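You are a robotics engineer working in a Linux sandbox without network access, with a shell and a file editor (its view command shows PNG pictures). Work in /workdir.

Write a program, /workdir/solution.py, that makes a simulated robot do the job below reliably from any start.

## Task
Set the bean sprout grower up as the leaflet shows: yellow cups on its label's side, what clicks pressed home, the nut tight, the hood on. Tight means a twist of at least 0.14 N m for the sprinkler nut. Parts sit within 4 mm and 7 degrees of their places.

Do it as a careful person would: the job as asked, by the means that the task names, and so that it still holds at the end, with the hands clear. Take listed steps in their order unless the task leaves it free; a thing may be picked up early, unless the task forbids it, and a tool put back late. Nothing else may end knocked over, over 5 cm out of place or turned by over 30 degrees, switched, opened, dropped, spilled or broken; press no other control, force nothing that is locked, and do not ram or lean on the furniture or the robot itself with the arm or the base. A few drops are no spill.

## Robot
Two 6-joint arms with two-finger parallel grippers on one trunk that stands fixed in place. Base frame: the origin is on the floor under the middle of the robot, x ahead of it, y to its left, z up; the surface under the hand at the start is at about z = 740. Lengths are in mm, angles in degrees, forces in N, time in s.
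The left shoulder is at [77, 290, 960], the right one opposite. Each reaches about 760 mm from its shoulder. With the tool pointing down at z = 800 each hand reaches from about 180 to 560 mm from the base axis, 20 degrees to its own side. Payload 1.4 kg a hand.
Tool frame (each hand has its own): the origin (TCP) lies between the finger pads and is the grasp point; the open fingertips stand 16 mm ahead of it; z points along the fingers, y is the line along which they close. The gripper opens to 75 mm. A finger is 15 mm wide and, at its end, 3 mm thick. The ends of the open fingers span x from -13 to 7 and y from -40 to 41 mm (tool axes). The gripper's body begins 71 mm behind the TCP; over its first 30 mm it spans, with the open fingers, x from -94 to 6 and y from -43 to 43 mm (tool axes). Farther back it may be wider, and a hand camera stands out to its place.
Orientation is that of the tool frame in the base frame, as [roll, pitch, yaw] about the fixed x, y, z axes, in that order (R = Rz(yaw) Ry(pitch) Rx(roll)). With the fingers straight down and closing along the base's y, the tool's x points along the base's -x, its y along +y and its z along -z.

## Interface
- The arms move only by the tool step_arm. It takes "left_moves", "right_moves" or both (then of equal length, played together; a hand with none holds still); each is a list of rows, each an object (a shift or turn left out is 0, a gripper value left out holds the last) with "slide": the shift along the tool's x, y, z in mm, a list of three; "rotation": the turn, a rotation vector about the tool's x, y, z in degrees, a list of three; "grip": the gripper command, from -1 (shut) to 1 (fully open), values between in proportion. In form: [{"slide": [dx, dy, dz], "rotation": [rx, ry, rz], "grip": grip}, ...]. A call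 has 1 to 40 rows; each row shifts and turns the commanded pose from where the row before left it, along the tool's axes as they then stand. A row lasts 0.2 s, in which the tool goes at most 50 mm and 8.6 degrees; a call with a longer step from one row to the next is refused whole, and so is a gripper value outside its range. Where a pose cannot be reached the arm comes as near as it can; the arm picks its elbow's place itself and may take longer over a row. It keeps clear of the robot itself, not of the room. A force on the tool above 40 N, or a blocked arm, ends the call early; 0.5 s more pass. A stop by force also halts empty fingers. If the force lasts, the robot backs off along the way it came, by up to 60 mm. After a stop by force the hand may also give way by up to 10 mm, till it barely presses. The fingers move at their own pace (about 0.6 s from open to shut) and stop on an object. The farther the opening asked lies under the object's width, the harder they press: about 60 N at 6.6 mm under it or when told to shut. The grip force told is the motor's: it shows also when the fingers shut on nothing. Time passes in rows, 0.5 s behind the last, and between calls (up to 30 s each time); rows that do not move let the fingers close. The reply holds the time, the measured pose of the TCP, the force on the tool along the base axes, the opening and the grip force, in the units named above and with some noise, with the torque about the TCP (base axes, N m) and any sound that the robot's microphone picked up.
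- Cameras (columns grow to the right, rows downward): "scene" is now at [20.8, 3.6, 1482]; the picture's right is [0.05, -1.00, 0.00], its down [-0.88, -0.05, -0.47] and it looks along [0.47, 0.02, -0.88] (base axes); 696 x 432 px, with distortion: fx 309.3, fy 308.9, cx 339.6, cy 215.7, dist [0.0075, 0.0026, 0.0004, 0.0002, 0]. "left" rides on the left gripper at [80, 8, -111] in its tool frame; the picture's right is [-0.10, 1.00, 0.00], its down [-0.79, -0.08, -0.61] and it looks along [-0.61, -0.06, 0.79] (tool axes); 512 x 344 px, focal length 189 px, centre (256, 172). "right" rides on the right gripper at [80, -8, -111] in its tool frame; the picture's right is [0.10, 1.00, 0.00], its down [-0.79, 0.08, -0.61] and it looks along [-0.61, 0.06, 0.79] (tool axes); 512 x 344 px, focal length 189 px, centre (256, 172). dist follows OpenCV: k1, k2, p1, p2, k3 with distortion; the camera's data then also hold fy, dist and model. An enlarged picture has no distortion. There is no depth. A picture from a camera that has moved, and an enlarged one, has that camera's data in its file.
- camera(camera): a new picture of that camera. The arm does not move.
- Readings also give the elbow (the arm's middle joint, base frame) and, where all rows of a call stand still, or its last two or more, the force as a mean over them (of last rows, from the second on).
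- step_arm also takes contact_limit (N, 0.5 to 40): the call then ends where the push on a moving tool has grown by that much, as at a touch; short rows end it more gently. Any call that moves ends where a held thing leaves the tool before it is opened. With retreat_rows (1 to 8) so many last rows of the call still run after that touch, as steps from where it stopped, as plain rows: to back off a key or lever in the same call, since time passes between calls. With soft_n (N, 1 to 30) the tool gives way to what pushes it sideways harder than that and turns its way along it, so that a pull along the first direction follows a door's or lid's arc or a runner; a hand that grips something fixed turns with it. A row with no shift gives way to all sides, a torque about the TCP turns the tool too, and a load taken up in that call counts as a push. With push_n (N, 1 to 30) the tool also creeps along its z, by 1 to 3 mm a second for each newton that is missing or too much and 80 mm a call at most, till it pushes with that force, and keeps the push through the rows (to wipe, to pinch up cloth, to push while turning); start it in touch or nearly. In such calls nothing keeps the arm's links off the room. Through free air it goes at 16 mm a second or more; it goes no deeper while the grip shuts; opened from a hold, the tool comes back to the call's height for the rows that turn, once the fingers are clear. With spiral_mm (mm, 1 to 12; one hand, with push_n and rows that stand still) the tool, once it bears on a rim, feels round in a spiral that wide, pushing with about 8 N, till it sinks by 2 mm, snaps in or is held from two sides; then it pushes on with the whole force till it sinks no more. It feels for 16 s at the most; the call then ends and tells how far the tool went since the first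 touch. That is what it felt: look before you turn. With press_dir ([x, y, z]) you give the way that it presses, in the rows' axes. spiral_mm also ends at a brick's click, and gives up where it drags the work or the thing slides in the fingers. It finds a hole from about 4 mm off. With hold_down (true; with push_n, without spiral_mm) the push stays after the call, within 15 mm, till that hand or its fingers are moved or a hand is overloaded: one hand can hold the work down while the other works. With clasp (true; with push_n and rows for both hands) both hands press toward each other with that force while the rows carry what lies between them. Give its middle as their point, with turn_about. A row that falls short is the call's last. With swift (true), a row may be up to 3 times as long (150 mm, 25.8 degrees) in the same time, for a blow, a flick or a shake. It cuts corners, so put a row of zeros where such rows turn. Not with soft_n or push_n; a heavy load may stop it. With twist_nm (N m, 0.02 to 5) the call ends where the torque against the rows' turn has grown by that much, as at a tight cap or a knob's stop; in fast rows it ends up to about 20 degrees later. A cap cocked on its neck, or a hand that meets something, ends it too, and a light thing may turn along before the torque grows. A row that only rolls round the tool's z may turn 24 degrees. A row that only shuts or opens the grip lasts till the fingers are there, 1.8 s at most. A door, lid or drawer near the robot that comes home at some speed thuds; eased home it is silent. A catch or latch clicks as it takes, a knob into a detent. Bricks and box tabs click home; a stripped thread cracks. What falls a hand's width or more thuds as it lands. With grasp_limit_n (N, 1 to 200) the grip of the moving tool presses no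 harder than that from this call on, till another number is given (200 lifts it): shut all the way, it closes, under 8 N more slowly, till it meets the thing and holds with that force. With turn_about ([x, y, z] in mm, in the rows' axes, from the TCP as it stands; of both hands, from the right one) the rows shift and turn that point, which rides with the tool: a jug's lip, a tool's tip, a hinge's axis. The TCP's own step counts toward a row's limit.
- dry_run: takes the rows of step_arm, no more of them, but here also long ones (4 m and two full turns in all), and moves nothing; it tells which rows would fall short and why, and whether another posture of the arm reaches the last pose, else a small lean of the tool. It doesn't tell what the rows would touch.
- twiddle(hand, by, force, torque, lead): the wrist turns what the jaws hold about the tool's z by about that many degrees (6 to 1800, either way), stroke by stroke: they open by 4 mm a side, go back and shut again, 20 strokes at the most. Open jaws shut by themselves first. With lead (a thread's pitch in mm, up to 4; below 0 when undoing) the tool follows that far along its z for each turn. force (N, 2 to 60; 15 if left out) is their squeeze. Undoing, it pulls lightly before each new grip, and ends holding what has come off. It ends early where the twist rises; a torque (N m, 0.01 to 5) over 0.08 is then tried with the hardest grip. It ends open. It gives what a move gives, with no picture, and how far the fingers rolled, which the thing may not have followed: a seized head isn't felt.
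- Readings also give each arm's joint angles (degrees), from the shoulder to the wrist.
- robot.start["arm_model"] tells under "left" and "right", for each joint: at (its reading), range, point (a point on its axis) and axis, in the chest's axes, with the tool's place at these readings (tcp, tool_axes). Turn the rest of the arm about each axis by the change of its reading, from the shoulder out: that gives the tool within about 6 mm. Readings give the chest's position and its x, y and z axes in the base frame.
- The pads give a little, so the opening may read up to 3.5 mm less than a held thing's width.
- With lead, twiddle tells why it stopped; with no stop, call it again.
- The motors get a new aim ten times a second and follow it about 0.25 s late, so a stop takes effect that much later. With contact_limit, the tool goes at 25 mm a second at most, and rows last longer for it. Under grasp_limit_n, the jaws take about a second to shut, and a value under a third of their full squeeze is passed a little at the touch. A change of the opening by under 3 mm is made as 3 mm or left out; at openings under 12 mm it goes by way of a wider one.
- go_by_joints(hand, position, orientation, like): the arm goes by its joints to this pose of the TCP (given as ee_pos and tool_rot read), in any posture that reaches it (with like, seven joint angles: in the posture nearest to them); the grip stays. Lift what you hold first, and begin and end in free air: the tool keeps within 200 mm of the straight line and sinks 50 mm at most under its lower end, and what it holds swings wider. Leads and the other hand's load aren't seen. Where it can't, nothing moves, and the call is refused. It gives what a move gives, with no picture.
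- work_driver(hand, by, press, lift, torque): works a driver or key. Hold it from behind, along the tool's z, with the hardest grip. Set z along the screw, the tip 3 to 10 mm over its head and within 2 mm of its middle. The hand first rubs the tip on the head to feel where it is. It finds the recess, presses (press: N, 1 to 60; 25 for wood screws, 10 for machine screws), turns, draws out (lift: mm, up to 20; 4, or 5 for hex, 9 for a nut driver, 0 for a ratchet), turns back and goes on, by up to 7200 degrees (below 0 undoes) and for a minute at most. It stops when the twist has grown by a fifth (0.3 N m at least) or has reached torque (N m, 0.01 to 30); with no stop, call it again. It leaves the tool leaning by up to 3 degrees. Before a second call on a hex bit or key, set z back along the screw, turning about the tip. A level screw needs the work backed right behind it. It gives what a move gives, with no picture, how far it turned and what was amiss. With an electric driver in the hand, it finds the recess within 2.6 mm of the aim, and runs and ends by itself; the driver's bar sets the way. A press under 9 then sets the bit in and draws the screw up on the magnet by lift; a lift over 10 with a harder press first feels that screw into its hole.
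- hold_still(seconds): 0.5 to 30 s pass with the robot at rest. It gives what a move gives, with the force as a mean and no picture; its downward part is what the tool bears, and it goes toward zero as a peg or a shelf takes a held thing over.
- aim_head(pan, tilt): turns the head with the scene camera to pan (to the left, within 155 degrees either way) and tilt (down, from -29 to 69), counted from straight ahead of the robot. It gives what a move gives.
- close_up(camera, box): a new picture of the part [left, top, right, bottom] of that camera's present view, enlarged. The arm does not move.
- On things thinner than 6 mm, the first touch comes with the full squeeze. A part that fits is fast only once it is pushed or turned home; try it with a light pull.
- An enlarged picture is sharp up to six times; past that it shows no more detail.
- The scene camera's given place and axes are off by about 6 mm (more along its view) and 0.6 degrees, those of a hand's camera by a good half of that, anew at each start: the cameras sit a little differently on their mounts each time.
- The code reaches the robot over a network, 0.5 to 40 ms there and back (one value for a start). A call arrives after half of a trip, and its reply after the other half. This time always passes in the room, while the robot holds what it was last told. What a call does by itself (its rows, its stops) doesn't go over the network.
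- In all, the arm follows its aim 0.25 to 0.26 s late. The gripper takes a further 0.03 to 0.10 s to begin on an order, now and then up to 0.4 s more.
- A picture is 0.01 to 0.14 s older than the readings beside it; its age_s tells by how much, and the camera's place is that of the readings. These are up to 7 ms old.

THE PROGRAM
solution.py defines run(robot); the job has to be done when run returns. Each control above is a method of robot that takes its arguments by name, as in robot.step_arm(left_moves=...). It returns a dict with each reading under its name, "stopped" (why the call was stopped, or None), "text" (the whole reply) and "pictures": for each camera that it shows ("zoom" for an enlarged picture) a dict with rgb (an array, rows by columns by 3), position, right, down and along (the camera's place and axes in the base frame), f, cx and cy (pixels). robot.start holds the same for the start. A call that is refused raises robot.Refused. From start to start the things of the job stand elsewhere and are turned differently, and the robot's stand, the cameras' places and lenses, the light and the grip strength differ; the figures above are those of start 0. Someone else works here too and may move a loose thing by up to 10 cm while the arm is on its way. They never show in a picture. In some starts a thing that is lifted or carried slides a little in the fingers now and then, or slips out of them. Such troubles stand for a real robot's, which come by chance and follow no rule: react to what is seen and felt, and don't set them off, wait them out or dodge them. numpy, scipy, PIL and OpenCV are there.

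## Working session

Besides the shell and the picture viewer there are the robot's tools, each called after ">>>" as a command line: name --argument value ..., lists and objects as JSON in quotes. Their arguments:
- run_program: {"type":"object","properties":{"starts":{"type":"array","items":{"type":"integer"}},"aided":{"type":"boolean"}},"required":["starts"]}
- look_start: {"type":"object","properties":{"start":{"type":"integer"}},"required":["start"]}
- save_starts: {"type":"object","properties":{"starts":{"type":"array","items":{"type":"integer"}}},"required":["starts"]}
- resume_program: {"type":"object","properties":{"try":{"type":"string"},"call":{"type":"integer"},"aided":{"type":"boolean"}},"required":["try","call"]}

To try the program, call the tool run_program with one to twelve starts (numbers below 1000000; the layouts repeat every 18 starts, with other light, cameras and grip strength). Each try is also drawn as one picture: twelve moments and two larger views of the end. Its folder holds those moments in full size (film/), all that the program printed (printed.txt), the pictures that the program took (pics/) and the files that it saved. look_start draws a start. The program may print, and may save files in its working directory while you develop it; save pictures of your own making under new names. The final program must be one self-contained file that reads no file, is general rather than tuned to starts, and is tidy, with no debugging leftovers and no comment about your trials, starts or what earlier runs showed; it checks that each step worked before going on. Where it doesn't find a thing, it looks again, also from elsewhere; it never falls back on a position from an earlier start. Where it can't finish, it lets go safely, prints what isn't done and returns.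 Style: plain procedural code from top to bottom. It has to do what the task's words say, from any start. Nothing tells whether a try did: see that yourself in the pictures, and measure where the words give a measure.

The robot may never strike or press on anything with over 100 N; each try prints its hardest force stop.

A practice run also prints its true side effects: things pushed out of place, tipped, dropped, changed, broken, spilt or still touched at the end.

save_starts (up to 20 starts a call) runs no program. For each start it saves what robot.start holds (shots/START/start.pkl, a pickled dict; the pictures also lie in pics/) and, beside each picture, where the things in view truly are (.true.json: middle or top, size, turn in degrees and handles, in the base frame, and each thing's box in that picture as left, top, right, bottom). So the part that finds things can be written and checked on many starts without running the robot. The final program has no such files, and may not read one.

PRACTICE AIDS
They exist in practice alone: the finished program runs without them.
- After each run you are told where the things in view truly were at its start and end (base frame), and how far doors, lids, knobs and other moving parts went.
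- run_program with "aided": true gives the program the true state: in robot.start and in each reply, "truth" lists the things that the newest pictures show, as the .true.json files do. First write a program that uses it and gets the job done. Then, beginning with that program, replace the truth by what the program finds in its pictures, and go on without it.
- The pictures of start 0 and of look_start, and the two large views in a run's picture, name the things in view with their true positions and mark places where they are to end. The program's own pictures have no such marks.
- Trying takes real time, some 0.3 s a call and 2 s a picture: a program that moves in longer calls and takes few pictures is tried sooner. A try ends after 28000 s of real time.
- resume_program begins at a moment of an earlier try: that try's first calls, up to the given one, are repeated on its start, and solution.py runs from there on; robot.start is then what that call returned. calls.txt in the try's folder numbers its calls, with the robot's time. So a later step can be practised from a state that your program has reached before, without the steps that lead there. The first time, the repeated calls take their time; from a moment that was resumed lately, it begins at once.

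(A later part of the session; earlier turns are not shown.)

```bash
cd /workdir && cat src/6_survey.py
```

```text
# ---------------------------------------------------------------- finding the things

TABLE, BOARD = 740.0, 749.0
# hue, saturation and brightness (the grey board's is 1), each from and to
COLOURS = {'yellow': (32, 58, 0.42, 1, 0.35, 9), 'green': (75, 145, 0.3, 1, 0.15, 9), 'blue': (200, 240, 0.33, 1, 0.2, 9),
           'red': (-18, 9, 0.42, 1, 0.3, 9), 'orange': (14, 32, 0.5, 1, 0.7, 9), 'white': (10, 72, 0.05, 0.28, 0.8, 9),
           'black': (-60, 300, 0, 0.3, 0, 0.5), 'brown': (0, 40, 0.15, 1, 0.15, 9), 'ground': (-60, 300, 0, 0.25, 0.5, 9)}
# name: colour, number, and about the area that it shows (square mm)
KIT = {'tank': ('brown', 1, 36000), 'hood': ('brown', 1, 40000), 'deck': ('white', 1, 15000), 'green cup': ('green', 2, 3600),
       'yellow cup': ('yellow', 2, 3400), 'cross': ('blue', 1, 2000), 'riser': ('blue', 1, 950), 'weight': ('white', 4, 1400),
       'pump': ('black', 1, 2100), 'nut': ('orange', 1, 750), 'cap': ('red', 1, 520)}


def add(name, pose):
    kind = name.split()[-1]
    key = next(key for key in (name + "'" * n for n in range(99)) if key not in THINGS)
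    THINGS[key] = dict(name=name, kind=kind, pose=pose, solids=SOLIDS[kind], fitted=False)
    return THINGS[key]


def named(name):
    return [t for t in THINGS.values() if t['name'] == name]


def forget(thing):
    del THINGS[next(key for key, t in THINGS.items() if t is thing)]


def half_height(kind):
    return max(solid[3] for solid in SOLIDS[kind]) / 2


def centre(thing):
    return apply(thing['pose'], [0, 0, half_height(thing['kind'])])


def tilt(T):
    return np.degrees(np.arccos(np.clip(T[..., 2, 2], -1, 1)))


def levelled(T, z):
    return frame([T[0, 3], T[1, 3], z], turn(2, heading(T)))


def lattice(xs, ys, zs):
    return np.stack(np.meshgrid(xs, ys, zs, indexing='ij'), -1).reshape(-1, 3).astype(float)


def sample(view, image, points):
    """The image's values where the points show, and which of them are in the picture."""
    seen = apply(inv(view['pose']), points)
    uv = pixels(view, seen).round().astype(int)
    inside = np.clip(uv, 0, view['size'] - 1)
    return image[inside[..., 1], inside[..., 0]], (uv == inside).all(-1) & (seen[..., 2] > 20)


def in_sight(eye, points, things):
    """Which points have a free line to the eye."""
    along = points[:, None] + np.arange(8, 330, 9)[:, None] * unit(eye - points)[:, None]
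    free = gaps(frame(along.reshape(-1, 3)), np.zeros((1, 4)), things).min(1, initial=9) > 0
    return free.reshape(len(points), -1).all(1)


def grey_of(view):
    """The colour that the board has in a wide view."""
    spots = apply(THINGS['board']['pose'], lattice(range(-160, 161, 10), range(-400, 401, 10), 0))
    tones, inside = sample(view, view['tone'], spots)
    tones = tones[inside] if inside.sum() > 50 else view['tone'].reshape(-1, 3)
    hues = tones / tones.sum(1, keepdims=True)
    return np.median(tones[np.argsort(np.abs(hues - 1 / 3).sum(1) + (tones.mean(1) < 70))[:len(tones) // 2]], 0)


def painted(view, colour):
    hsv = cv2.cvtColor(np.float32((view['tone'] - 14) / (view['grey'] - 14)), cv2.COLOR_RGB2HSV)
    hsv[..., 0] = (hsv[..., 0] + 60) % 360 - 60
    return ((hsv >= COLOURS[colour][::2]) & (hsv <= COLOURS[colour][1::2])).all(2).astype(np.uint8)


def silhouette(view, faces):
    seen, mask = apply(inv(view['pose']), faces).reshape(-1, 3), np.zeros(view['size'][::-1], np.uint8)
    if seen[:, 2].min() > 10:
        cv2.fillConvexPoly(mask, cv2.convexHull(pixels(view, seen).round().astype(np.int32)), 1)
    return cv2.dilate(mask, np.ones((5, 5), np.uint8)) > 0


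def halves(board):
    return [scene_view(apply(board, oblong(200, 340, 0, (20, y))), 0) for y in (280, -280)]


def find_body(view):
    """Where the robot's own body shows: its front edge, the nearest in the picture, tells how far the camera is off."""
    def likelihood(T):
        lines = (apply(T, lattice(x, range(-400, 401, 10), 860)) for x in (160, 166))
        behind, before = (sample(view, np.log(view['tone']), line)[0] for line in lines)
        return np.minimum(np.abs(before - behind).mean(1), 0.15).mean() - 0.002 * T[0, 3]

    T = max((frame([x, 0, 0], turn(2, yaw)) for x in range(-26, 27, 2) for yaw in np.arange(-2, 2.1, 0.4)), key=likelihood)
    T, score, _ = refine([view], SHAPES['robot'], T, [3, 0.01, 0.01, 0.01, 0.01, 0.5], None, (4, 3, 2, 2))
    return T if score > 0.4 else frame()


def find_board(view):
    """Find the grey board by its border on the greener table, and set the scene camera level on it."""
    def border(view, points, outward, width):
        inner, outer = (sample(view, np.log(view['tone']) @ [-0.5, 1, -0.5], points + d * outward) for d in (-width, width))
        return (np.clip(outer[0] - inner[0], -0.1, 0.1) * inner[1]).mean(-1)

    spots, rim = lattice(range(280, 660, 6), range(-260, 261, 6), BOARD), oblong(169, 408.4, 0, per_side=24)
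    outward, options = oblong(170, 409.4, 0, per_side=24) - rim, []
    for R in turn(2, np.arange(-15, 16, 3)):
        steps = border(view, spots[:, None] + rim @ R.T, outward @ R.T, 9)
        options.append((steps.max(), frame(spots[steps.argmax()], R)))
    T = max(options, key=lambda option: option[0])[1]
    views, draws = halves(T), np.random.default_rng(0).normal(size=(12, 6)) * [5, 5, 6, 0.5, 0.5, 1]
    found = [refine(views, SHAPES['board'], T @ frame(d[:3], rotmat(d[3:])), [20, 20, 8, 0.6, 0.6, 2],
                    faces_of([THINGS['robot']]), (10, 8, 6, 4, 3, 2, 2), T) for d in draws]
    merits = [score + 5 * sum(border(v, apply(B, rim), outward @ B[:3, :3].T, 4) for v in views) for B, score, _ in found]
    T, score, _ = found[np.argmax(merits)]
    show('board', view, [(SHAPES['board'], T)], None, score, T[:3, 3], rotvec(T[:3, :3]))  #D
    if score < 0.15:
        raise Trouble('the board is not seen')
    eye = view['pose'][:3, 3]
    fix = frame(eye, rotmat(np.degrees(np.cross(T[:3, 2], UP)))) @ frame(-eye)
    fix = shifted(fix, (BOARD - (fix @ T)[2, 3]) * UP)
    fix = inv(find_body(dict(view, pose=fix @ view['pose']))) @ fix
    add('board', levelled(fix @ T, BOARD))
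    SCENE['pose'] = view['pose'] = fix @ view['pose']


def sweep(view, shape, height, turns, count=3):
    """The likeliest poses of a large thing that stands on a level, by its edges."""
    spots, scores, C = lattice(range(230, 860, 8), range(-700, 701, 8), height), [], inv(view['pose'])
    for R in turns:
        points, directions = edge_points(view, shape, frame([500, 0, height], R), count=70, margin=999)
        seen = np.float32(apply(C, spots))[:, None] + np.float32(points @ R.T @ C[:3, :3].T)
        along = np.float32(directions @ R.T @ C[:3, :3].T)
        tangent = along[:, :2] * seen[..., 2:] - seen[..., :2] * along[:, 2:]
        way = np.round(np.arctan2(tangent[..., 0], -tangent[..., 1]) * 12 / np.pi).astype(int) % 12
        at = np.clip(pixels(view, seen) + 1.5, 0, view['size'] + 1).astype(int)
        scores.append(edge_maps(view, 3)[way, at[..., 1], at[..., 0]].mean(1))
    best, which = np.max(scores, 0), np.argmax(scores, 0)
    for _ in range(count):
        k = best.argmax()
        yield frame(spots[k], turns[which[k]])
        best[np.linalg.norm(spots - spots[k], axis=1) < 40] = -9


def patches(view, name):
    """Where patches of a part's colour lie that may be that part, each with a rank (low is likely)."""
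    colour, _, area = KIT[name]
    mask, known, around = painted(view, colour), False, painted(view, 'ground')
    for thing in THINGS.values():
        if thing['kind'] in SHAPES and thing['kind'] != 'board':
            hull = silhouette(view, faces_of([thing]))
            known = known | hull
            if thing['name'] not in KIT or KIT[thing['name']][0] == colour:
                mask[hull] = 0
    _, _, boxes, middles = cv2.connectedComponentsWithStats(cv2.morphologyEx(mask, cv2.MORPH_OPEN, np.ones((2, 2))))
    found, eye = [], view['pose'][:3, 3]
    for (left, top, wide, high, size), (u, v) in zip(boxes[1:], middles[1:]):
        ray = view['pose'][:3, :3] @ np.r_[([u, v] - view['centre']) / view['f'], 1]
        depth = (BOARD + 0.9 * half_height(name.split()[-1]) - eye[2]) / min(ray[2], -0.05)
        point, share, pad = eye + depth * ray, size * (depth / view['f']) ** 2 / area, int(25 * view['f'] / depth)
        if 0.04 < share < 4 and 140 < point[0] < 900 and abs(point[1]) < 850:
            ground = around[max(top - pad, 0):top + high + pad, max(left - pad, 0):left + wide + pad].mean()
            found.append((abs(np.log(share)) + known[int(v), int(u)] + 8 * max(0.3 - ground, 0), point))
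    return found


def resting(kind, T, eye):
    """Slide a pose to where the part lies on something: seen from afar, along the line of sight to the
    farthest such place in view; seen from close by, straight up or down."""
    middle, things = apply(T, [0, 0, half_height(kind)]), [t for t in THINGS.values() if t['kind'] not in ('robot', 'hood')]
    far = np.linalg.norm(middle - eye) > 500
    shifts = np.arange(-220, 90, 0.7)[:, None] * unit(middle - eye) if far else np.arange(-40, 25, 0.5)[:, None] * -UP
    supports = [t for t in things if t['fitted'] or t['kind'] in ('table', 'board', 'deck')]
    free = gaps(shifted(T, shifts), part_balls(kind), supports).min(1) > -0.3
    shifts = shifts[:-1][free[:-1] & ~free[1:] & (middle[2] + shifts[:-1, 2] > TABLE)]
    if len(shifts) == 0:
        return shifted(T, 999 * UP)
    shown = shifts[in_sight(eye, middle + shifts + 6 * UP, supports)]
    return shifted(T, shown[-1] if len(shown) else shifts[-1])


def standing_out(view, name, shape, T, blockers):
    """How much more of a part's colour the view shows on the shape than round it."""
    faces, mask = apply(inv(view['pose']) @ T, shape['faces']), painted(view, KIT[name][0])
    middles = faces.mean(1)
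    area = np.maximum(-(np.cross(faces[:, 1] - faces[:, 0], faces[:, 2] - faces[:, 0]) * middles).sum(1), 0)
    middles = middles[np.searchsorted(np.cumsum(area), (np.arange(80) + 0.5) / 80 * area.sum())]
    middles = middles[~hidden(middles, apply(inv(view['pose']), blockers))]
    if len(middles) == 0:
        return 0.0
    middle = faces.mean((0, 1))
    around = middle + ring(np.linalg.norm(faces - middle, axis=2).max() + 6, 0, 40)
    on, beside = (sample(view, mask, apply(view['pose'], points))[0].mean() for points in (middles, around))
    return on - beside


def identify(view, name, middle, reach, blockers, yaws=None):
    """Fit a part near a point, upright or else lying any way. Gives its pose and how sure that is."""
    kind, eye, found = name.split()[-1], view['pose'][:3, 3], []
    down = frame([0, 0, -half_height(kind)])
    shape, repeat = moved(SHAPES[kind], down), 36 if kind == 'nut' else PARTS[kind]['repeat']
    standing = join(shape, moved(SHAPES['holder'], down)) if kind == 'riser' else shape
    upright = turn(2, np.arange(0, repeat, 9) if yaws is None else yaws)
    leaning = rotmat(np.random.default_rng(0).normal(size=(50, 3)) * [16, 16, 0]) @ turn(2, 37 * np.arange(50))
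    on_its_side = turn(1, 120 if kind == 'weight' else 90) @ turn(2, [0, 18] if kind == 'nut' else [0])
    lying = (turn(2, np.arange(0, 360, 9))[:, None] @ on_its_side).reshape(-1, 3, 3)
    tumbled = Rotation.random(260 if repeat == 90 else 130, random_state=0).as_matrix()
    enough = 0.55 if kind in ('hood', 'deck', 'riser') else 0.92 if kind == 'cap' else 0.75
    depth = 0.03 * np.linalg.norm(middle - eye) + 8

    def drawn(form, T, blockers, margin):
        points = edge_points(view, form, T, blockers, 900, margin)[0]
        return len(np.unique(pixels(view, apply(inv(view['pose']) @ T, points)) // 4, axis=0))

    for form, turns, slant in ((standing, upright, 0.3), (shape, leaning, 8), (shape, lying, 8), (shape, tumbled, 12)):
        doubt = [depth] * 3 + [slant, slant, 6]
        for T, score, _ in fits(view, form, frame(middle, turns), reach, doubt, blockers, 2 + len(turns) // 12):
            length = drawn(form, T, blockers, -3)
            raw = score; sup = weakest_support(view, form, T, blockers); col = standing_out(view, name, shape, T, blockers)  #D
            score = min(score, 1.6 * weakest_support(view, form, T, blockers))
            score *= 1 if kind == 'hood' else np.clip(standing_out(view, name, shape, T, blockers) / 0.3, 0, 1)
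            score *= min(length / (0.65 * drawn(form, T, None, 999) + 10), 1)
            found.append((score * length ** 0.5 * (1 - slant / 120), score, T))
            DEV[id(T)] = 'raw %.2f sup %.2f col %.2f' % (raw, sup, col)  #D
        _, score, T = max(found, key=lambda each: each[0])
        if score > enough:
            break
    why = DEV[id(T)]; [DEV.pop(id(f[2]), 0) for f in found]  #D
    if kind == 'cross' and tilt(T) > 90:
        T = T @ frame(R=turn(0, 180))
    T = (levelled(T, T[2, 3]) if tilt(T) < 6 else T) @ down
    rest = resting(kind, T, eye)
    furniture = [t for t in THINGS.values() if t['kind'] in ('robot', 'basket', 'leaflet')]
    if (rest[2, 3] > 900 or np.linalg.norm(rest[:3, 3] - T[:3, 3]) > 1.5 * depth
            or gaps(rest[None], part_balls(kind), furniture).min() < -15):
        why += ' IMPLAUSIBLE %.2f' % score  #D
        score = 0
    show(kind, view, [(SHAPES[kind], rest)], blockers, score, rest[:3, 3], 'tilt %.0f' % tilt(T), 'depth %.1f' % (T[2, 3] - rest[2, 3]), why)  #D
    return T if kind == 'cross' and T[2, 3] > rest[2, 3] else rest, score - 0.2 * (kind == 'cap')


def look_for(name, views, look, least):
    """Enlarge the likeliest patches in the views, until all parts of this name are found or no patch is left."""
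    tried, radius = [], 8 + np.sqrt(KIT[name][2])
    while name in missing() and len(tried) < 3 + 2 * KIT[name][1]:
        ranked = sorted((patch for view in views for patch in patches(view, name)), key=lambda patch: patch[0])
        points = [point for _, point in ranked if all(np.linalg.norm(point - other) > 12 for other in tried)]
        if not points:
            return
        tried.append(points[0])
        view, blockers = look(points[0][None], 18 + radius)
        view['grey'] = views[0]['grey']
        T, score = identify(view, name, points[0], 8 + 0.4 * radius, blockers)
        if score > least and all(np.linalg.norm(T[:3, 3] - other['pose'][:3, 3]) > 15 for other in named(name)):
            add(name, T)


def scene_look(points, margin):
    """An enlarged scene picture, and what may hide things in it; the edge of the robot's body is given some room."""
    return scene_view(points, margin), np.concatenate([faces_of(THINGS.values()), SHAPES['robot']['faces'] + [3, 0, 0]])


def find_tank(view, depths, doubt):
    """The pose of the empty tank, sought at these distances along the line of sight from the board's level.

    Its white spigot tells on which side the label is."""
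    for guess in sweep(view, SHAPES['tank'], BOARD, turn(2, np.arange(0, 90, 6)), 4):
        near, blockers = scene_look(apply(guess, oblong(92, 92, 40)), 45)
        guesses = shifted(guess, np.outer(depths, unit(guess[:3, 3] - view['pose'][:3, 3])))
        guesses = np.concatenate([guesses @ frame(R=turn(2, yaw)) for yaw in (0, -3, 3, -6, 6)])
        T, score, _ = locate(near, SHAPES['tank'], guesses, 25, doubt, blockers, len(depths))
        show('tank', near, [(SHAPES['tank'], T)], blockers, score, T[:3, 3], heading(T))  #D
        if score > 0.45:
            spigots = [sample(near, near['tone'], apply(T @ Q, ring(2, 16, 8, (0, -48))))[0].mean() for Q in QUARTERS]
            return T @ QUARTERS[np.argmax(spigots)]
    raise Trouble('the tank is not seen')


def follow_tank(view):
    """Find the tank again with all that is in it: it stands loose and may have been moved."""
    shape, blockers = shape_of(fitted()), faces_of([t for t in THINGS.values() if not t['fitted']])
    best, best_score = None, 0.25
    for guess in [SCENE['tank'], *sweep(view, shape, BOARD, turn(2, heading(SCENE['tank']) + np.arange(-42, 43, 6)))]:
        near = scene_view(apply(guess, np.vstack([oblong(92, 92, 0), oblong(92, 92, 100)])), 30)
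        T, score, _ = locate(near, shape, [guess], 16, [8, 8, 1, 0.1, 0.1, 3], blockers)
        show('retank', near, [(shape, T)], blockers, score, (inv(SCENE['tank']) @ T)[:3, 3], heading(T) - heading(SCENE['tank']))  #D
        if score > best_score:
            best, best_score = levelled(T, BOARD), score + 0.05
        if score > 0.42:
            break
    if best is None:
        raise Trouble('the tank is not seen')
    SCENE['tank'] = best
    move_along(fitted(), best)


def missing():
    return [name for name, (_, number, _) in KIT.items() if len(named(name)) < number]


def find_furniture(view):
    """Find what stands on the table beside the board, to keep clear of it."""
    for kind, turns in (('basket', turn(2, np.arange(0, 180, 6))),
                        ('leaflet', turn(2, np.arange(-30, 31, 3)) @ turn(1, 29.5))):
        found = [refine([view], SHAPES[kind], T, [8, 8, 2, 0.3, 0.3, 2], None, (5, 4, 3, 2))
                 for T in sweep(view, SHAPES[kind], TABLE, turns)]
        T, score, _ = max(found, key=lambda each: each[1])
        show(kind, view, [(SHAPES[kind], T)], None, score)  #D
        if score > 0.35:
            add(kind, T)


def look_around(pan):
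    """Take a new scene picture and find the tank in it; till it is found, also aim the head and find all that stands fixed."""
    if 'tank' in THINGS:
        view = SCENE['lens'] = make_view(SCENE['robot'].camera(camera='scene')['pictures']['scene'], SCENE['pose'])
        view['grey'] = grey_of(view)
        return follow_tank(view)
    for thing in named('board') + named('basket') + named('leaflet'):
        forget(thing)
    order(ARMS['left'], 'aim_head', pan=pan, tilt=56)
    view = SCENE['lens'] = make_view(SCENE['robot'].camera(camera='scene')['pictures']['scene'])
    # the camera's told place is worst along its view; the size at which the tank shows sets that right
    SCENE['pose'] = view['pose']
    height = find_tank(view, range(-48, 49, 8), [12, 12, 12, 0.6, 0.6, 3])[2, 3]
    SCENE['pose'] = view['pose'] = shifted(view['pose'], view['pose'][:3, 2] * (BOARD - height) / view['pose'][2, 2])
    find_board(view)
    find_furniture(view)
    view['grey'] = grey_of(view)
    SCENE['tank'] = levelled(find_tank(view, [0, -4, 4], [8, 8, 1, 0.1, 0.1, 3]), BOARD)
    add('tank', SCENE['tank'])['fitted'] = True


def survey(names, least):
    """Find the missing parts of these names with the scene camera."""
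    view = SCENE['lens']
    for name in [name for name in missing() if name in names and name in ('hood', 'deck')]:
        for guess in sweep(view, SHAPES[name], BOARD, turn(2, np.arange(0, 90, 6))):
            middle = apply(guess, [0, 0, half_height(name)])
            near, blockers = scene_look(middle[None], 150)
            T, score = identify(dict(near, grey=view['grey']), name, middle, 16, blockers, [heading(guess)])
            if score > least:
                add(name, T)
                break
    views = [dict(half, grey=view['grey']) for half in halves(THINGS['board']['pose'])]
    for name in names:
        look_for(name, views, scene_look, least)
    for name, stand in (('riser', 'holder'), ('cross', 'peg')):
        for thing in named(name):
            if stand not in THINGS and tilt(thing['pose']) < 6 and thing['pose'][2, 3] < BOARD + 14:
                add(stand, levelled(thing['pose'], BOARD))


def search(name, least):
    """Take a hand's camera to where it sees what the scene camera does not, and then over all the rest."""
    things = [t for t in THINGS.values() if t['kind'] not in ('table', 'board')]
    spots = apply(THINGS['board']['pose'], lattice(range(-195, 200, 30), range(-540, 601, 30), 14))
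    spots = spots[gaps(frame(spots), np.zeros((1, 4)), things).min(1) > 0]
    worth = np.where(in_sight(SCENE['pose'][:3, 3], spots, things), 0.03, 1)
    worth *= 1 + 2 * (np.abs(spots - spots.mean(0))[:, 1] < 450)
    hints = [point for rank, point in patches(SCENE['lens'], name) if rank < 2.5]
    spots, worth, options = np.vstack([spots, *hints]), np.r_[worth, [40] * len(hints)], []
    for arm in ARMS.values():
        points = lattice(range(270, 600, 80), SIDE[arm['hand']] * np.arange(0, 600, 110), 950)
        out = points - shoulder(arm['hand'])
        outward = np.degrees(np.arctan2(out[:, 1], out[:, 0]))
        poses = np.concatenate([tool_pose(points, outward + aside, -5) for aside in (-50, 0, 50)])
        own_fingers = apply(inv(arm['mount']), fingers(75, 4)['faces'])
        for T in poses[(joints(arm, poses)[1] > 8) & (gaps(poses, hand_balls(arm['hand'], 75), things).min(1) > 35)]:
            eye = T @ arm['mount']
            seen = apply(inv(eye), spots)
            shown = (np.abs(seen[:, :2]) < seen[:, 2:] * [1.15, 0.75]).all(1) & (np.linalg.norm(seen, axis=1) < 400)
            shown[shown] = in_sight(eye[:3, 3], spots[shown], things) & ~hidden(seen[shown], own_fingers)
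            options.append((arm, T, shown))
    for _ in range(6):
        if name not in missing():
            return
        arm, T, shown = max(options, key=lambda option: worth[option[2]].sum())
        note('search', missing(), arm['hand'], T[:3, 3], heading(T), worth[shown].sum(), worth.sum())  #D
        worth[shown] *= 0.02
        park_others(arm)
        travel(arm, T, 75, 35)
        view = hand_view(arm, tool(arm)[None, :3, 3], 999)
        view['grey'] = grey_of(view)
        look_for(name, [view], lambda points, margin: (hand_view(arm, points, margin), screens(arm)), least)
```

```bash
cd /workdir && cat src/5_look.py src/3_parts.py
```

```text
# ---------------------------------------------------------------- looking with the hand cameras

def close_up(robot, camera, lens, pose, points, margin):
    """An enlarged picture that holds the points with margin mm around them."""
    seen = apply(inv(pose), points)
    seen[:, 2] = np.maximum(seen[:, 2], 30)
    uv, pad, size = pixels(lens, seen), margin * lens['f'] / seen[:, 2:], lens['size']
    low, high = np.clip((uv - pad).min(0), 0, size), np.clip((uv + pad).max(0), 0, size)
    half = size / 2 * max(((high - low) / size).max(), 1 / 6)
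    middle = np.clip((low + high) / 2, half, size - half)
    box = np.r_[middle - half, middle + half].round().astype(int).tolist()
    return listen(robot.close_up(camera=camera, box=box))['pictures']['zoom']


def hand_view(arm, points, margin):
    picture = close_up(arm['robot'], arm['hand'], arm['lens'], tool(arm) @ arm['mount'], points, margin)
    view = make_view(picture)
    arm['q'] = inverse(arm['hand'], view['pose'] @ inv(arm['told_mount']))[0]
    view['pose'] = tool(arm) @ arm['mount']
    return view


def scene_view(points, margin):
    return make_view(close_up(SCENE['robot'], 'scene', SCENE['lens'], SCENE['pose'], points, margin), SCENE['pose'])


def outline(thing):
    return apply(thing['pose'], part_balls(thing['kind'])[:, :3])


def faces_of(things):
    return np.concatenate([np.zeros((0, 3, 3))] + [apply(t['pose'], SHAPES[t['kind']]['faces']) for t in things
                                                   if t['kind'] in SHAPES and t['kind'] != 'board'])


def hand_faces(arm):
    return apply(tool(arm), join(fingers(arm['width'], 0.8), block(50, 52, -101, -58, (-42, 0)))['faces'])


def screens(arm, *wanted):
    """The faces that may hide the wanted things from the hand's camera."""
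    if arm['held'] is not None:
        arm['held']['pose'] = tool(arm) @ inv(arm['grip'])
    others = [t for t in THINGS.values() if not any(t is w for w in wanted)
              and (t['kind'] == 'robot' or np.linalg.norm(t['pose'][:3, 3] - tool(arm)[:3, 3]) < 300)]
    return np.concatenate([hand_faces(arm), faces_of(others)])


def find_mount(arm):
    """Learn from the open fingers where the camera truly sits on the hand."""
    view = hand_view(arm, apply(tool(arm), [[0, -38, 16], [0, 38, 16], [0, 0, -25]]), 10)
    guesses = [tool(arm) @ frame(depth * unit(arm['mount'][:3, 3])) for depth in range(-16, 17, 2)]
    T, score, _ = locate(view, fingers(arm['width']), guesses, 13, [3, 3, 3, 0.25, 0.25, 0.25], keep=len(guesses))
    show('mount', view, [(fingers(arm['width']), T)], None, score, (inv(tool(arm)) @ T)[:3, 3])  #D
    if score > arm['mount_score']:
        arm['mount'], arm['mount_score'] = inv(T) @ view['pose'], score


def bias_rates(arm, T):
    """How a pose seen by the hand's camera changes with the arm's bias, along and about its own axes."""
    H = np.c_[rates(arm, T[:3, 3]), np.eye(6)[:, :3]]
    return np.vstack([T[:3, :3].T @ H[:3], T[:3, :3].T @ H[3:]])


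def sight(arm, view, shape, expected, doubt, blockers, least=0.35, gate=np.inf):
    """Find a shape in the hand's view near its expected pose, and learn the arm's bias from where it shows."""
    doubt = np.asarray(doubt, float)
    spread = arm['spread'] + np.diag(np.square([0.15, 0.2, 0.2, 0.3, 0.3, 0.3, 0.3, 0.3, 0.3]))
    H = bias_rates(arm, expected)
    scatter = H @ spread @ H.T + np.diag(doubt ** 2)
    size = np.sqrt(np.diag(scatter))
    draws = np.random.default_rng(0).multivariate_normal(np.zeros(6), scatter, int(np.clip(4 * size.max() ** 2, 6, 40)))
    guesses = [expected] + [expected @ frame(d[:3], rotmat(d[3:])) for d in draws]
    T, score, info = locate(view, shape, guesses, 6 + 2.5 * size[:3].max(), 1.5 * size, blockers, 2 + len(draws) // 8, 5)
    show('sight', view, [(shape, T)], blockers, score, (inv(expected) @ T)[:3, 3], rotvec((inv(expected) @ T)[:3, :3]), size)  #D
    if score < least:
        return None
    miss = inv(expected) @ T
    noise = np.linalg.inv(info + 1e-4 * np.eye(6)) + np.diag(np.square([0.5, 0.5, 0.5, 0.2, 0.2, 0.2]))
    miss, trust = np.r_[miss[:3, 3], rotvec(miss[:3, :3])], np.linalg.inv(scatter + noise)
    note('chi %.1f' % (miss @ trust @ miss))  #D
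    if miss @ trust @ miss > gate:
        return None
    gain = spread @ H.T @ trust
    arm['bias'] = arm['bias'] - gain @ miss
    arm['spread'] = spread - gain @ H @ spread
    seen, view['pose'] = inv(view['pose']) @ T, tool(arm) @ arm['mount']
    return view['pose'] @ seen


def fitted():
    """The tank, and then all that sits in it."""
    return sorted((t for t in THINGS.values() if t['fitted']), key=lambda t: t['kind'] != 'tank')


def shape_of(group):
    """Things as one shape, in the frame of the first."""
    return join(*[moved(SHAPES[t['kind']], inv(group[0]['pose']) @ t['pose']) for t in group])


def move_along(group, T):
    """Give the first of some things a new pose; the others go with it."""
    shift = T @ inv(group[0]['pose'])
    for thing in group:
        thing['pose'] = shift @ thing['pose']


def sight_grower(arm, around, margin=25):
    """Find the tank with all that is in it."""
    for doubt in ([1, 1, 1, 0.2, 0.2, 0.5], [10, 10, 4, 2, 2, 5]):
        view = hand_view(arm, around, margin)
        T = sight(arm, view, shape_of(fitted()), SCENE['tank'], doubt, screens(arm, *fitted()))
        if T is not None:
            move_along(fitted(), T)
            return view
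    raise Trouble('the %s hand does not see the tank' % arm['hand'])


def heading(T):
    return np.degrees(np.arctan2(T[1, 0], T[0, 0]))


def check_load(arm):
    """See how the held part sits in the fingers; where it is not as it was, seek it more widely."""
    thing, pads = arm['held'], frame([0, 0, 9])
    shape = moved(SHAPES[thing['kind']], inv(pads) @ inv(arm['grip']))
    axis, best = arm['grip'][2, :3], (None, 0)
    for doubt, count in ((1, 5), (4, 40)):
        arm['held']['pose'] = tool(arm) @ inv(arm['grip'])
        view, blockers = hand_view(arm, outline(thing), 4 + 4 * doubt), screens(arm, thing)
        draws = np.random.default_rng(0).normal(size=(count, 3)) * doubt * [1.5, 1.5, 0.5]
        guesses = [tool(arm) @ pads @ frame([0, 0, c], turn(1, a) @ rotmat(b * axis)) for a, b, c in [(0, 0, 0), *draws]]
        F, score, _ = locate(view, shape, guesses, 4 * doubt, np.array([1, 0.5, 1, 0.7, 2, 1.5]) * doubt, blockers, 2 + doubt)
        slip = inv(tool(arm) @ pads) @ F
        show('load', view, [(shape, F)], blockers, score, slip[:3, 3], rotvec(slip[:3, :3]), arm['width'], DEV['reply'][arm['hand'] + '_finger_force'])  #D
        if score > best[1] + 0.03:
            best = slip, score
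        if score > 0.55:
            break
    if best[1] < 0.3:
        raise Trouble('the %s is not seen in the fingers' % thing['name'])
    arm['grip'] = arm['grip'] @ pads @ inv(best[0]) @ inv(pads)
    thing['pose'] = tool(arm) @ inv(arm['grip'])
    return view

# ---------------------------------------------------------------- the parts (origin: middle of the underside)

CORNERS = [(1, 1), (1, -1), (-1, 1), (-1, -1)]
QUARTERS = [frame(R=turn(2, a)) for a in (0, 90, 180, 270)]
BAR = np.array([(5.8, 4), (4.75, 5), (-4.75, 5), (-5.8, 4), (-5.8, -4), (-4.75, -5), (4.75, -5), (5.8, -4)])
SPOKE = loft([np.c_[np.full(8, x), size * BAR + [0, 5]] for x, size in ((11.5, 1), (44, 1), (45, 0.8), (45, 0))], True)
SHAPES = {
    'robot': block(163, 443, 700, 860),
    'board': block(169, 408.4, -9.5, 0),
    'basket': loft([rounded(142 - inset, 106 - inset, 25 - inset, z)
                    for inset, z in ((20, 0), (0, 0), (0, 80), (3, 80), (3, 3))]),
    'leaflet': block(1, 208, 0, 312),
    'tank': join(square([(0, 0), (92, 0), (92, 37), (85, 37), (85, 48.3), (83.4, 51), (82, 51), (82, 6), (0, 6)]),
                 square([(25, 6), (23.6, 6), (23.6, 13), (21.4, 13), (21.4, 6), (20, 6)]),
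                 lathe([(0, 6), (5, 6), (5, 13.7), (3.6, 16.1), (0, 16.1)], at=(0, -48), sides=20),
                 *[block(6, 6, 6, 39.5, (76 * a, 76 * b)) for a, b in CORNERS]),
    'cap': lathe([(4, 8), (5.5, 8), (5.5, 0), (11, 0), (11, 17), (8, 20), (0, 20)]),
    'pump': join(square([(0, 0), (18, 0), (20, 2), (20, 20), (9, 20)]),
                 lathe([(14, 20), (13.1, 20), (13.1, 30), (8.7, 30), (8.7, 18), (0, 18)])),
    'deck': join(square([(78, 0), (79.5, 0), (79.5, 4.5), (78, 4.5)]),
                 lathe([(16, 4.5), (15, 4.5), (15, 30), (8.5, 30), (8.5, 0)]),
                 *[loft([oblong(39.75, 39.75, 0, (39.75 * a, 39.75 * b), 8), ring(26.1, 0, 32, (40 * a, 40 * b), 45),
                         ring(26.1, 4.5, 32, (40 * a, 40 * b), 45), oblong(39.75, 39.75, 4.5, (39.75 * a, 39.75 * b), 8)])
                   for a, b in CORNERS]),
    'riser': lathe([(0, 0), (8, 0), (8, 82), (3.7, 82), (3.7, 105.8), (2.7, 106.8), (0, 106.8)], sides=24),
    'holder': lathe([(0, 0), (16.1, 0), (16.1, 20), (8.8, 20), (8.8, 0)]),
    'cup': lathe([(0, 0), (23, 0), (25, 11.4), (29.3, 11.4), (29.3, 15.5), (27.3, 15.5), (27.3, 55), (24.1, 55),
                  (24.1, 20), (0, 20)]),
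    'weight': join(lathe([(0, 0), (23, 0), (23, 2.5), (0, 2.5)]),
                   lathe([(0, 2.5), (7.1, 2.5), (7.1, 12.6), (9.1, 18.3), (9.1, 27), (5, 30.4), (0, 31)], True, sides=20)),
    'cross': join(lathe([(4.5, 4), (4.5, 0), (13.1, 0), (13.1, 10), (4.5, 10), (4.5, 4)]),
                  *[moved(SPOKE, T) for T in QUARTERS]),
    'nut': join(lathe([(0, 3.8), (15.1, 3.8), (15.1, 14.8), (5, 14.8)], sides=10),
                lathe([(0, 0), (8.8, 0), (8.8, 3.8)], sides=20),
                lathe([(5.3, 14.81), (4.3, 14.81), (4.3, 13.8)], sides=20)),
    'hood': join(square([(83, 99.8), (90.5, 99.8), (90.5, 104.8), (81.9, 104.8), (81.9, 99.8), (83, 99.8)]),
                 square([(88, 0), (90.5, 0), (90.5, 11.8), (86.7, 11.8), (86.7, 0), (88, 0)]),
                 lathe([(0, 105), (12.2, 105), (12.2, 115.5), (14, 119.2), (14, 126.5), (7, 128.4), (0, 129)], True)),
}

# Solids to keep clear of: x, y, bottom, top, half length, half width, corner radius, wall (99: filled)
SOLIDS = {
    'robot': [(0, 0, 0, 860, 163, 445, 0, 999)] + [(60, y, 860, 1015, 61, 61, 61, 99) for y in (300, -300)],
    'table': [(0, 0, -60, 0, 900, 900, 0, 999)],
    'board': [(0, 0, -30, 0, 170, 410, 0, 999)],
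    'basket': [(0, 0, 0, 82, 143, 107, 24, 999)],
    'leaflet': [(20, 0, 0, 312, 22, 210, 0, 99)],
    'peg': [(0, 0, 0, 20, 4.5, 4.5, 4.5, 99)],
    'tank': [(0, 0, 0, 37, 92, 92, 0, 10), (0, 0, 0, 51, 85, 85, 0, 3), (0, 0, 0, 6, 92, 92, 0, 99),
             (0, 0, 0, 13, 23.6, 23.6, 0, 2.2)],
    'cap': [(0, 0, 0, 20, 11, 11, 11, 99)],
    'pump': [(0, 0, 0, 20, 20, 20, 0, 99), (0, 0, 20, 30, 13.1, 13.1, 13.1, 99)],
    'deck': [(0, 0, 0, 4.5, 79.5, 79.5, 0, 99), (0, 0, 0, 30, 15, 15, 15, 99)],
    'riser': [(0, 0, 0, 82, 8, 8, 8, 99), (0, 0, 82, 107, 4, 4, 4, 99)],
    'holder': [(0, 0, 0, 20, 16, 16, 16, 99)],
    'cup': [(0, 0, 0, 55, 27.3, 27.3, 27.3, 3.2), (0, 0, 0, 33, 27.3, 27.3, 27.3, 99)],
    'weight': [(0, 0, 0, 3, 23, 23, 23, 99), (0, 0, 0, 31, 9.1, 9.1, 9.1, 99)],
    'cross': [(0, 0, 0, 10, 45, 5.6, 0, 99), (0, 0, 0, 10, 5.6, 45, 0, 99), (0, 0, 0, 10, 13.2, 13.2, 13.2, 99)],
    'nut': [(0, 0, 0, 15, 14.3, 14.3, 14.3, 99)],
    'hood': [(0, 0, 0, 105, 90.5, 90.5, 0, 99), (0, 0, 105, 129, 13.9, 13.9, 13.9, 99)],
}

# width: between the pads; tips: height of the fingertips on the part; waist: height of the pads to turn it over;
# out: from the part's axis to the pads; facets: the turn from one grip to the next; squeeze: N; free: lift that frees it;
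# repeat: turn that leaves it the same; entry: how far above its seat it starts to engage;
# play: how far off it may come down; weight: N, where it matters
PARTS = {
    'cap': dict(width=22, tips=4, waist=10, out=0, facets=5, squeeze=30, free=10, repeat=5, entry=9.3, play=0.8, weight=0),
    'pump': dict(width=26.2, tips=21, waist=27, out=0, facets=5, squeeze=50, free=10, repeat=90, entry=6.2, play=1.0, weight=0),
    'deck': dict(width=30, tips=9, waist=19, out=0, facets=5, squeeze=50, free=12, repeat=90, entry=11.5, play=1.0, weight=0),
    'riser': dict(width=16, tips=55, waist=55, out=0, facets=5, squeeze=50, free=28, repeat=5, entry=44, play=0.5, weight=0),
    'cup': dict(width=54.6, tips=33, waist=38, out=0, facets=5, squeeze=20, free=10, repeat=5, entry=11.4, play=1.2, weight=0),
    'weight': dict(width=18.2, tips=13, waist=22, out=0, facets=5, squeeze=30, free=10, repeat=5, entry=13.5, play=0.8, weight=0),
    'cross': dict(width=11.2, tips=-1, waist=6, out=28, facets=90, squeeze=50, free=15, repeat=90, entry=25, play=0.5, weight=0),
    'nut': dict(width=28.5, tips=3, waist=8.5, out=0, facets=36, squeeze=9, free=10, repeat=1, entry=7, play=0.5, weight=0),
    'hood': dict(width=28, tips=112, waist=122, out=0, facets=5, squeeze=60, free=10, repeat=90, entry=14, play=1.0, weight=2.7),
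}
CLICKING = ('cap', 'pump', 'riser')

# The fingers' sections: z, far x, outer and inner face (from the pad), near x
FINGER = np.array([(-58, -94, 30, 5, 6), (-45, -65, 20.4, 4, 6), (-30, -45, 14.1, 2, 6), (-15, -28, 7.7, 0.35, 6),
                   (-4.2, -22, 5.5, 0.45, 6), (3, -16, 4.3, 0.25, 6), (11.1, -9, 2.9, 0.35, 6), (16, -7, 2.95, 0.8, 4.2)])


def fingers(width, grow=0.0):
    rings = np.array([[[near + grow, outer + grow, z], [far - grow, inner + 0.5 + grow, z], [far - grow, inner - grow, z],
                       [near - 0.5 + grow, inner - grow, z]] for z, far, outer, inner, near in FINGER[int(grow == 0):]])
    rings = rings + [0, width / 2, grow]
    rings = np.concatenate([rings, np.tile(rings[-1].mean(0), (1, 4, 1))])
    return join(loft(rings, True), loft(rings[:, ::-1] * [1, -1, 1], True))


def hand_balls(hand, width):
    """Balls (x, y, z, radius) that fill the fingers, the gripper, its camera and the wrist."""
    balls = [(-44, 0, -135, 32), (-44, 0, -166, 55), (-44, 0, -240, 50), (90, 9 * SIDE[hand], -121, 17)]
    balls += [(x, 6 * SIDE[hand], -122, 9) for x in (10, 25, 40, 55, 70)]
    balls += [(x, y, -86, 18) for x in (-80, -56, -32, -8) for y in (-29, 0, 29)]
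    for z in (14.2, 9, 3, -4, -12, -22, -33, -45, -58):
        far, outer, near = (np.interp(z, FINGER[:, 0], FINGER[:, k]) for k in (1, 2, 4))
        r = outer / 2 + 0.3
        for x in np.linspace(far + r, near - r, 3 if z > 0 else 4):
            balls += [(x, side * (width / 2 + r), z, r) for side in (1, -1)]
    return np.array(balls)


def part_balls(kind):
    """Small balls on the rims of a part."""
    rims = [oblong(a - 2, b - 2, z, (x, y), 1 + int(max(a, b) / 14)) if corner == 0 else ring(a - 2, z, 8, (x, y))
            for x, y, low, high, a, b, corner, _ in SOLIDS[kind]
            for z in np.linspace(low + 2, high - 2, 2 + int((high - low) / 40))]
    return np.pad(np.concatenate(rims), ((0, 0), (0, 1)), constant_values=2)


def gaps(poses, balls, things):
    """For each pose of the balls, the least distance to each of the things."""
    points = poses[:, None, :3, 3] + balls[:, :3] @ poses[:, :3, :3].transpose(0, 2, 1)
    least = np.full((len(poses), len(things)), 99.0)
    for k, thing in enumerate(things):
        p = apply(inv(thing['pose']), points)
        for x, y, low, high, a, b, corner, wall in thing['solids']:
            u, v = np.abs(p[..., 0] - x) - a + corner, np.abs(p[..., 1] - y) - b + corner
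            side = np.hypot(np.maximum(u, 0), np.maximum(v, 0)) + np.minimum(np.maximum(u, v), 0) - corner
            side, up = np.maximum(side, -side - wall), np.maximum(p[..., 2] - high, low - p[..., 2])
            gap = np.hypot(np.maximum(side, 0), np.maximum(up, 0)) + np.minimum(np.maximum(side, up), 0)
            least[:, k] = np.minimum(least[:, k], (gap - balls[:, 3]).min(1))
    return least
```

```bash
cd /workdir && cat src/2_vis.py
```

```text
# ---------------------------------------------------------------- shapes and their edges

def loft(rings, smooth=False):
    """The skin over closed rings of points: its triangles, and its edges with the normals on both sides."""
    A = np.asarray(rings, float)
    B = np.roll(A, -1, 1)
    normal = unit(np.cross(B[1:] - A[:-1], A[1:] - B[:-1]))
    around = np.stack([A[1:-1], B[1:-1], normal[:-1], normal[1:]], 2).reshape(-1, 4, 3)
    along = np.stack([A[:-1], A[1:], np.roll(normal, 1, 1), normal], 2).reshape(-1, 4, 3)
    edges = np.concatenate([around, along])
    cosine = (edges[:, 2] * edges[:, 3]).sum(1)
    faces = np.concatenate([np.stack(t, 2).reshape(-1, 3, 3) for t in ((A[:-1], B[:-1], B[1:]), (A[:-1], B[1:], A[1:]))])
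    faces = faces[np.linalg.norm(np.cross(faces[:, 1] - faces[:, 0], faces[:, 2] - faces[:, 0]), axis=1) > 1e-6]
    keep = cosine < 0.9999
    return dict(faces=faces, edges=edges[keep], sharp=(cosine[keep] < 0.87) & (not smooth))


def ring(r, z, sides=32, at=(0, 0), phase=0):
    a = np.radians(phase + np.arange(sides) * 360 / sides)
    return np.c_[at[0] + r * np.cos(a), at[1] + r * np.sin(a), np.full(sides, z)]


def oblong(x, y, z, at=(0, 0), per_side=1):
    corners = np.array([[x, y, 0], [-x, y, 0], [-x, -y, 0], [x, -y, 0], [x, y, 0]]) + [at[0], at[1], z]
    return np.concatenate([np.linspace(a, b, per_side, endpoint=False) for a, b in zip(corners, corners[1:])])


def rounded(x, y, r, z):
    corners = ((1, 1), (-1, 1), (-1, -1), (1, -1))
    return np.concatenate([ring(r, z, 16, (a * (x - r), b * (y - r)), 90 * k)[:5] for k, (a, b) in enumerate(corners)])


def lathe(profile, smooth=False, **how):
    return loft([ring(r, z, **how) for r, z in profile], smooth)


def square(profile, at=(0, 0)):
    return loft([oblong(r, r, z, at) for r, z in profile])


def block(x, y, low, high, at=(0, 0)):
    return loft([oblong(0, 0, low, at), oblong(x, y, low, at), oblong(x, y, high, at), oblong(0, 0, high, at)])


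def join(*shapes):
    return {key: np.concatenate([s[key] for s in shapes]) for key in ('faces', 'edges', 'sharp')}


def moved(shape, T):
    edges = shape['edges'] @ T[:3, :3].T
    edges[:, :2] += T[:3, 3]
    return dict(faces=apply(T, shape['faces']), edges=edges, sharp=shape['sharp'])


# ---------------------------------------------------------------- fitting shapes to pictures

def make_view(picture, pose=None):
    """A picture with its camera's pose (as told, unless a better one is given)."""
    rgb = picture['rgb']
    if pose is None:
        axes = np.array([picture[k] for k in ('right', 'down', 'along')]).T
        pose = frame(picture['position'], Rotation.from_matrix(axes).as_matrix())
    tone = cv2.GaussianBlur(rgb.astype(np.float32) + 24, (0, 0), 0.8)
    return dict(rgb=rgb, tone=tone, pose=pose, f=picture['f'], size=np.array(rgb.shape[1::-1]),
                centre=np.array([picture['cx'], picture['cy']]) - 0.5)


def pixels(view, points):
    """Where points, given in the camera's frame, show."""
    return view['centre'] + view['f'] * points[..., :2] / np.maximum(points[..., 2:], 1.0)


def hidden(points, faces, slack=0.6):
    """Which points lie behind the triangles (all in the camera's frame)."""
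    a, b, c = faces[:, 0], faces[:, 1], faces[:, 2]
    normal = np.cross(b - a, c - a)
    offset = (normal * a).sum(1)
    rays, corners = (p[..., :2] / np.maximum(p[..., 2:], 1.0) for p in (points, faces))
    aside = (corners.min(1) > rays.max(0, initial=-9)) | (corners.max(1) < rays.min(0, initial=9))
    a, b, c, normal, offset = (v[(offset < 0) & ~aside.any(1)] for v in (a, b, c, normal, offset))
    inside = np.ones((len(points), len(a)), bool)
    for u, v in ((a, b), (b, c), (c, a)):
        inside &= points @ np.cross(u, v).T <= 0
    behind = (points @ normal.T - offset) / np.linalg.norm(normal, axis=1) < -0.05
    reach = 1 - slack / np.linalg.norm(points, axis=1, keepdims=True)
    return (inside & behind & (reach * (points @ normal.T) < offset)).any(1)


def edge_points(view, shape, T, blockers=None, count=400, margin=-3):
    """Points on the edges that the camera sees, and the edges' directions, in the shape's frame."""
    C = inv(view['pose']) @ T
    edges = shape['edges']
    to_eye = inv(C)[:3, 3] - (edges[:, 0] + edges[:, 1]) / 2
    front = (edges[:, 2:] * to_eye[:, None]).sum(2) > 0
    index = np.flatnonzero((front[:, 0] != front[:, 1]) | (shape['sharp'] & front.any(1)))
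    length = np.linalg.norm(edges[index, 1] - edges[index, 0], axis=1) / np.linalg.norm(to_eye[index], axis=1)
    ends = np.cumsum(length)
    at = (np.arange(4 * count) + 0.5) * ends[-1] / (4 * count)
    k = np.searchsorted(ends, at)
    index, share = index[k], 1 - (ends[k] - at) / length[k]
    step = edges[index, 1] - edges[index, 0]
    points = edges[index, 0] + share[:, None] * step
    seen = apply(C, points)
    uv = pixels(view, seen)
    keep = np.flatnonzero((seen[:, 2] > 15) & (uv > -margin).all(1) & (uv < view['size'] + margin).all(1))
    faces = apply(C, shape['faces'])
    if blockers is not None:
        faces = np.concatenate([faces, apply(inv(view['pose']), blockers)])
    shown = []
    for some in (keep[0::4], keep[2::4], keep[1::2]):
        if len(shown) < 0.6 * count:
            shown += list(some[~hidden(seen[some], faces)])
    keep = np.array(shown, int)
    return points[keep], unit(step[keep])


def edge_normals(view, seen, directions):
    uv = pixels(view, seen)
    tangent = unit(pixels(view, seen + 0.1 * directions) - uv)
    return uv, np.c_[-tangent[:, 1], tangent[:, 0]]


def find_edges(view, uv, normal, span):
    """For each point, the offset (pixels) of the likeliest edge along its normal, and that edge's weight."""
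    steps = np.arange(-span - 2, span + 3)
    tangent = np.c_[normal[:, 1], -normal[:, 0]]
    profile = 0
    for side in (-2, 0, 2):
        at = (uv + side * tangent)[:, None] + steps[:, None] * normal[:, None]
        profile = profile + cv2.remap(view['tone'], at.astype(np.float32), None, cv2.INTER_LINEAR,
                                      borderMode=cv2.BORDER_REPLICATE) / 3
    rise = profile[:, 2:] - profile[:, :-2]
    contrast = np.linalg.norm(rise / profile[:, 1:-1], axis=2)[:, 1:-1]
    slope = np.linalg.norm(rise, axis=2)
    before, here, after = slope[:, :-2], slope[:, 1:-1], slope[:, 2:]
    offset = steps[2:-2] + np.clip(0.5 * (after - before) / np.maximum(2 * here - before - after, 1e-6), -0.5, 0.5)
    weight = np.where((here >= before) & (here >= after), contrast ** 2 / (contrast ** 2 + 0.07 ** 2), 0)
    if span <= 4:
        # an edge in the picture belongs to the nearest of the shape's edges that run side by side
        apart = uv - uv[:, None]
        across, lengthwise = (apart * normal[:, None]).sum(2), (apart * tangent[:, None]).sum(2)
        beside = (np.abs(normal @ normal.T) > 0.97) & (np.abs(lengthwise) < 12)
        beside &= np.abs(across) > 1.2 + 0.1 * np.abs(lengthwise)
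        low = np.where(beside & (across < 0), across, -99).max(1, keepdims=True)
        high = np.where(beside & (across > 0), across, 99).min(1, keepdims=True)
        weight = weight * (offset > low / 2) * (offset < high / 2)
    best = (weight * np.exp(-(offset / span) ** 2)).argmax(1)[:, None]
    return np.take_along_axis(offset, best, 1)[:, 0], np.take_along_axis(weight, best, 1)[:, 0]


def refine(views, shape, T, doubt, blockers=None, spans=(10, 7, 5, 3, 2, 2), prior=None, count=400):
    """Pull the pose T onto the edges in the views. doubt: its spread along and about its own axes.

    Gives the pose, the share of the edges that were found, and the pose's information matrix."""
    prior = T if prior is None else prior
    stiff = np.diag(1 / np.asarray(doubt, float) ** 2)
    for n, span in enumerate(spans):
        if n % 2 == 0:
            samples = [edge_points(v, shape, T, blockers, count) for v in views]
        rows, offsets, weights = [], [], []
        for view, (points, directions) in zip(views, samples):
            if len(points) < 5:
                continue
            C = inv(view['pose']) @ T
            seen = apply(C, points)
            uv, normal = edge_normals(view, seen, directions @ C[:3, :3].T)
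            offset, weight = find_edges(view, uv, normal, span)
            pull = view['f'] / seen[:, 2:] * np.c_[normal, -(normal * seen[:, :2]).sum(1) / seen[:, 2]] @ C[:3, :3]
            rows.append(np.c_[pull, np.radians(np.cross(points, pull))])
            offsets.append(offset)
            weights.append(weight)
        if not rows:
            return T, 0.0, stiff
        J, offset, weight = np.concatenate(rows), np.concatenate(offsets), np.concatenate(weights)
        D = inv(T) @ prior
        back = np.r_[D[:3, 3], rotvec(D[:3, :3])]
        step = np.zeros(6)
        for width in (0.7 * span, 0.4 * span, 0.3 * span):
            w = 0.3 * weight / (1 + ((offset - J @ step) / width) ** 2) ** 2
            info = J.T @ (w[:, None] * J)
            step = np.linalg.solve(info + stiff, J.T @ (w * offset) + stiff @ back)
        T = T @ frame(step[:3], rotmat(step[3:]))
    return T, float(np.mean(weight * np.exp(-((offset - J @ step) / 1.2) ** 2))), info


def weakest_support(view, shape, T, blockers):
    """The share of a shape's edges that is found, among those that run in the least supported direction."""
    points, directions = edge_points(view, shape, T, blockers, 300)
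    if len(points) < 5:
        return 0.0
    C = inv(view['pose']) @ T
    uv, normal = edge_normals(view, apply(C, points), directions @ C[:3, :3].T)
    offset, weight = find_edges(view, uv, normal, 2)
    facing = (normal @ ring(1, 0, 16)[:8, :2].T) ** 4
    return ((weight * np.exp(-(offset / 1.5) ** 2)) @ facing / (facing.sum(0) + 1)).min()


def edge_maps(view, blur):
    """Per direction, how near each pixel is to an edge of that direction."""
    if ('maps', blur) not in view:
        gx, gy = (cv2.Sobel(np.log(view['tone']), cv2.CV_32F, d, 1 - d) / 4 for d in (1, 0))
        xx, yy, xy = (gx * gx).sum(2), (gy * gy).sum(2), (gx * gy).sum(2)
        power = xx + yy
        angle = np.arctan2(2 * xy, xx - yy)
        strength = power / (power + 0.09 ** 2) * np.hypot(2 * xy, xx - yy) / (power + 1e-9)
        maps = []
        for k in range(12):
            m = (strength * np.maximum(np.cos(angle - k * np.pi / 6), 0) ** 4).astype(np.float32)
            m = cv2.dilate(m, np.ones((blur, blur), np.uint8))
            m = cv2.GaussianBlur(m, (0, 0), 0.5 * blur) - 0.7 * cv2.blur(m, (8 * blur + 1, 8 * blur + 1))
            maps.append(np.pad(m, 1, constant_values=0.1))
        view['maps', blur] = np.array(maps)
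    return view['maps', blur]


def slide(view, shape, T, reach, blur=4, blockers=None, count=120):
    """Slide the shape across the line of sight, by up to reach mm, to where its edges fit best."""
    C = inv(view['pose']) @ T
    scale = view['f'] / max(C[2, 3], 40.0)
    radius = min(reach * scale, 260)
    points, directions = edge_points(view, shape, T, blockers, count, margin=0.3 * radius)
    if len(points) < 5:
        return T, 0.0
    seen = apply(C, points)
    uv, normal = edge_normals(view, seen, directions @ C[:3, :3].T)
    kind = np.round(np.arctan2(normal[:, 1], normal[:, 0]) * 12 / np.pi).astype(int) % 12
    line = np.arange(-(radius // blur), radius // blur + 1) * blur
    shifts = np.stack(np.meshgrid(line, line), -1).reshape(-1, 2)
    shifts = shifts[np.linalg.norm(shifts, axis=1) <= radius]
    depth = np.median(seen[:, 2])
    at = np.clip(uv + shifts[:, None] * (depth / seen[:, 2:]) + 1.5, 0, view['size'] + 1).astype(int)
    score = edge_maps(view, blur)[kind, at[..., 1], at[..., 0]].mean(1)
    best = score.argmax()
    return shifted(T, view['pose'][:3, :2] @ shifts[best] * depth / view['f']), float(score[best])


def fits(view, shape, guesses, reach, doubt, blockers=None, keep=3, blur=4):
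    """The fits that start from the likeliest of the guesses."""
    found = sorted((slide(view, shape, T, reach, blur, blockers) for T in guesses), key=lambda r: -r[1])
    spans = (2 * blur, 2 * blur, 6, 4, 3, 3, 2, 2)
    return [refine([view], shape, T, doubt, blockers, spans, count=250) for T, _ in found[:keep]]


def locate(view, shape, guesses, reach, doubt, blockers=None, keep=3, blur=4):
    """The best of these fits and of the one from the first guess as it stands."""
    unmoved = refine([view], shape, guesses[0], doubt, blockers, (8, 6, 4, 3, 3, 2, 2), count=250)
    return max(fits(view, shape, guesses, reach, doubt, blockers, keep, blur) + [unmoved], key=lambda r: r[1])
```

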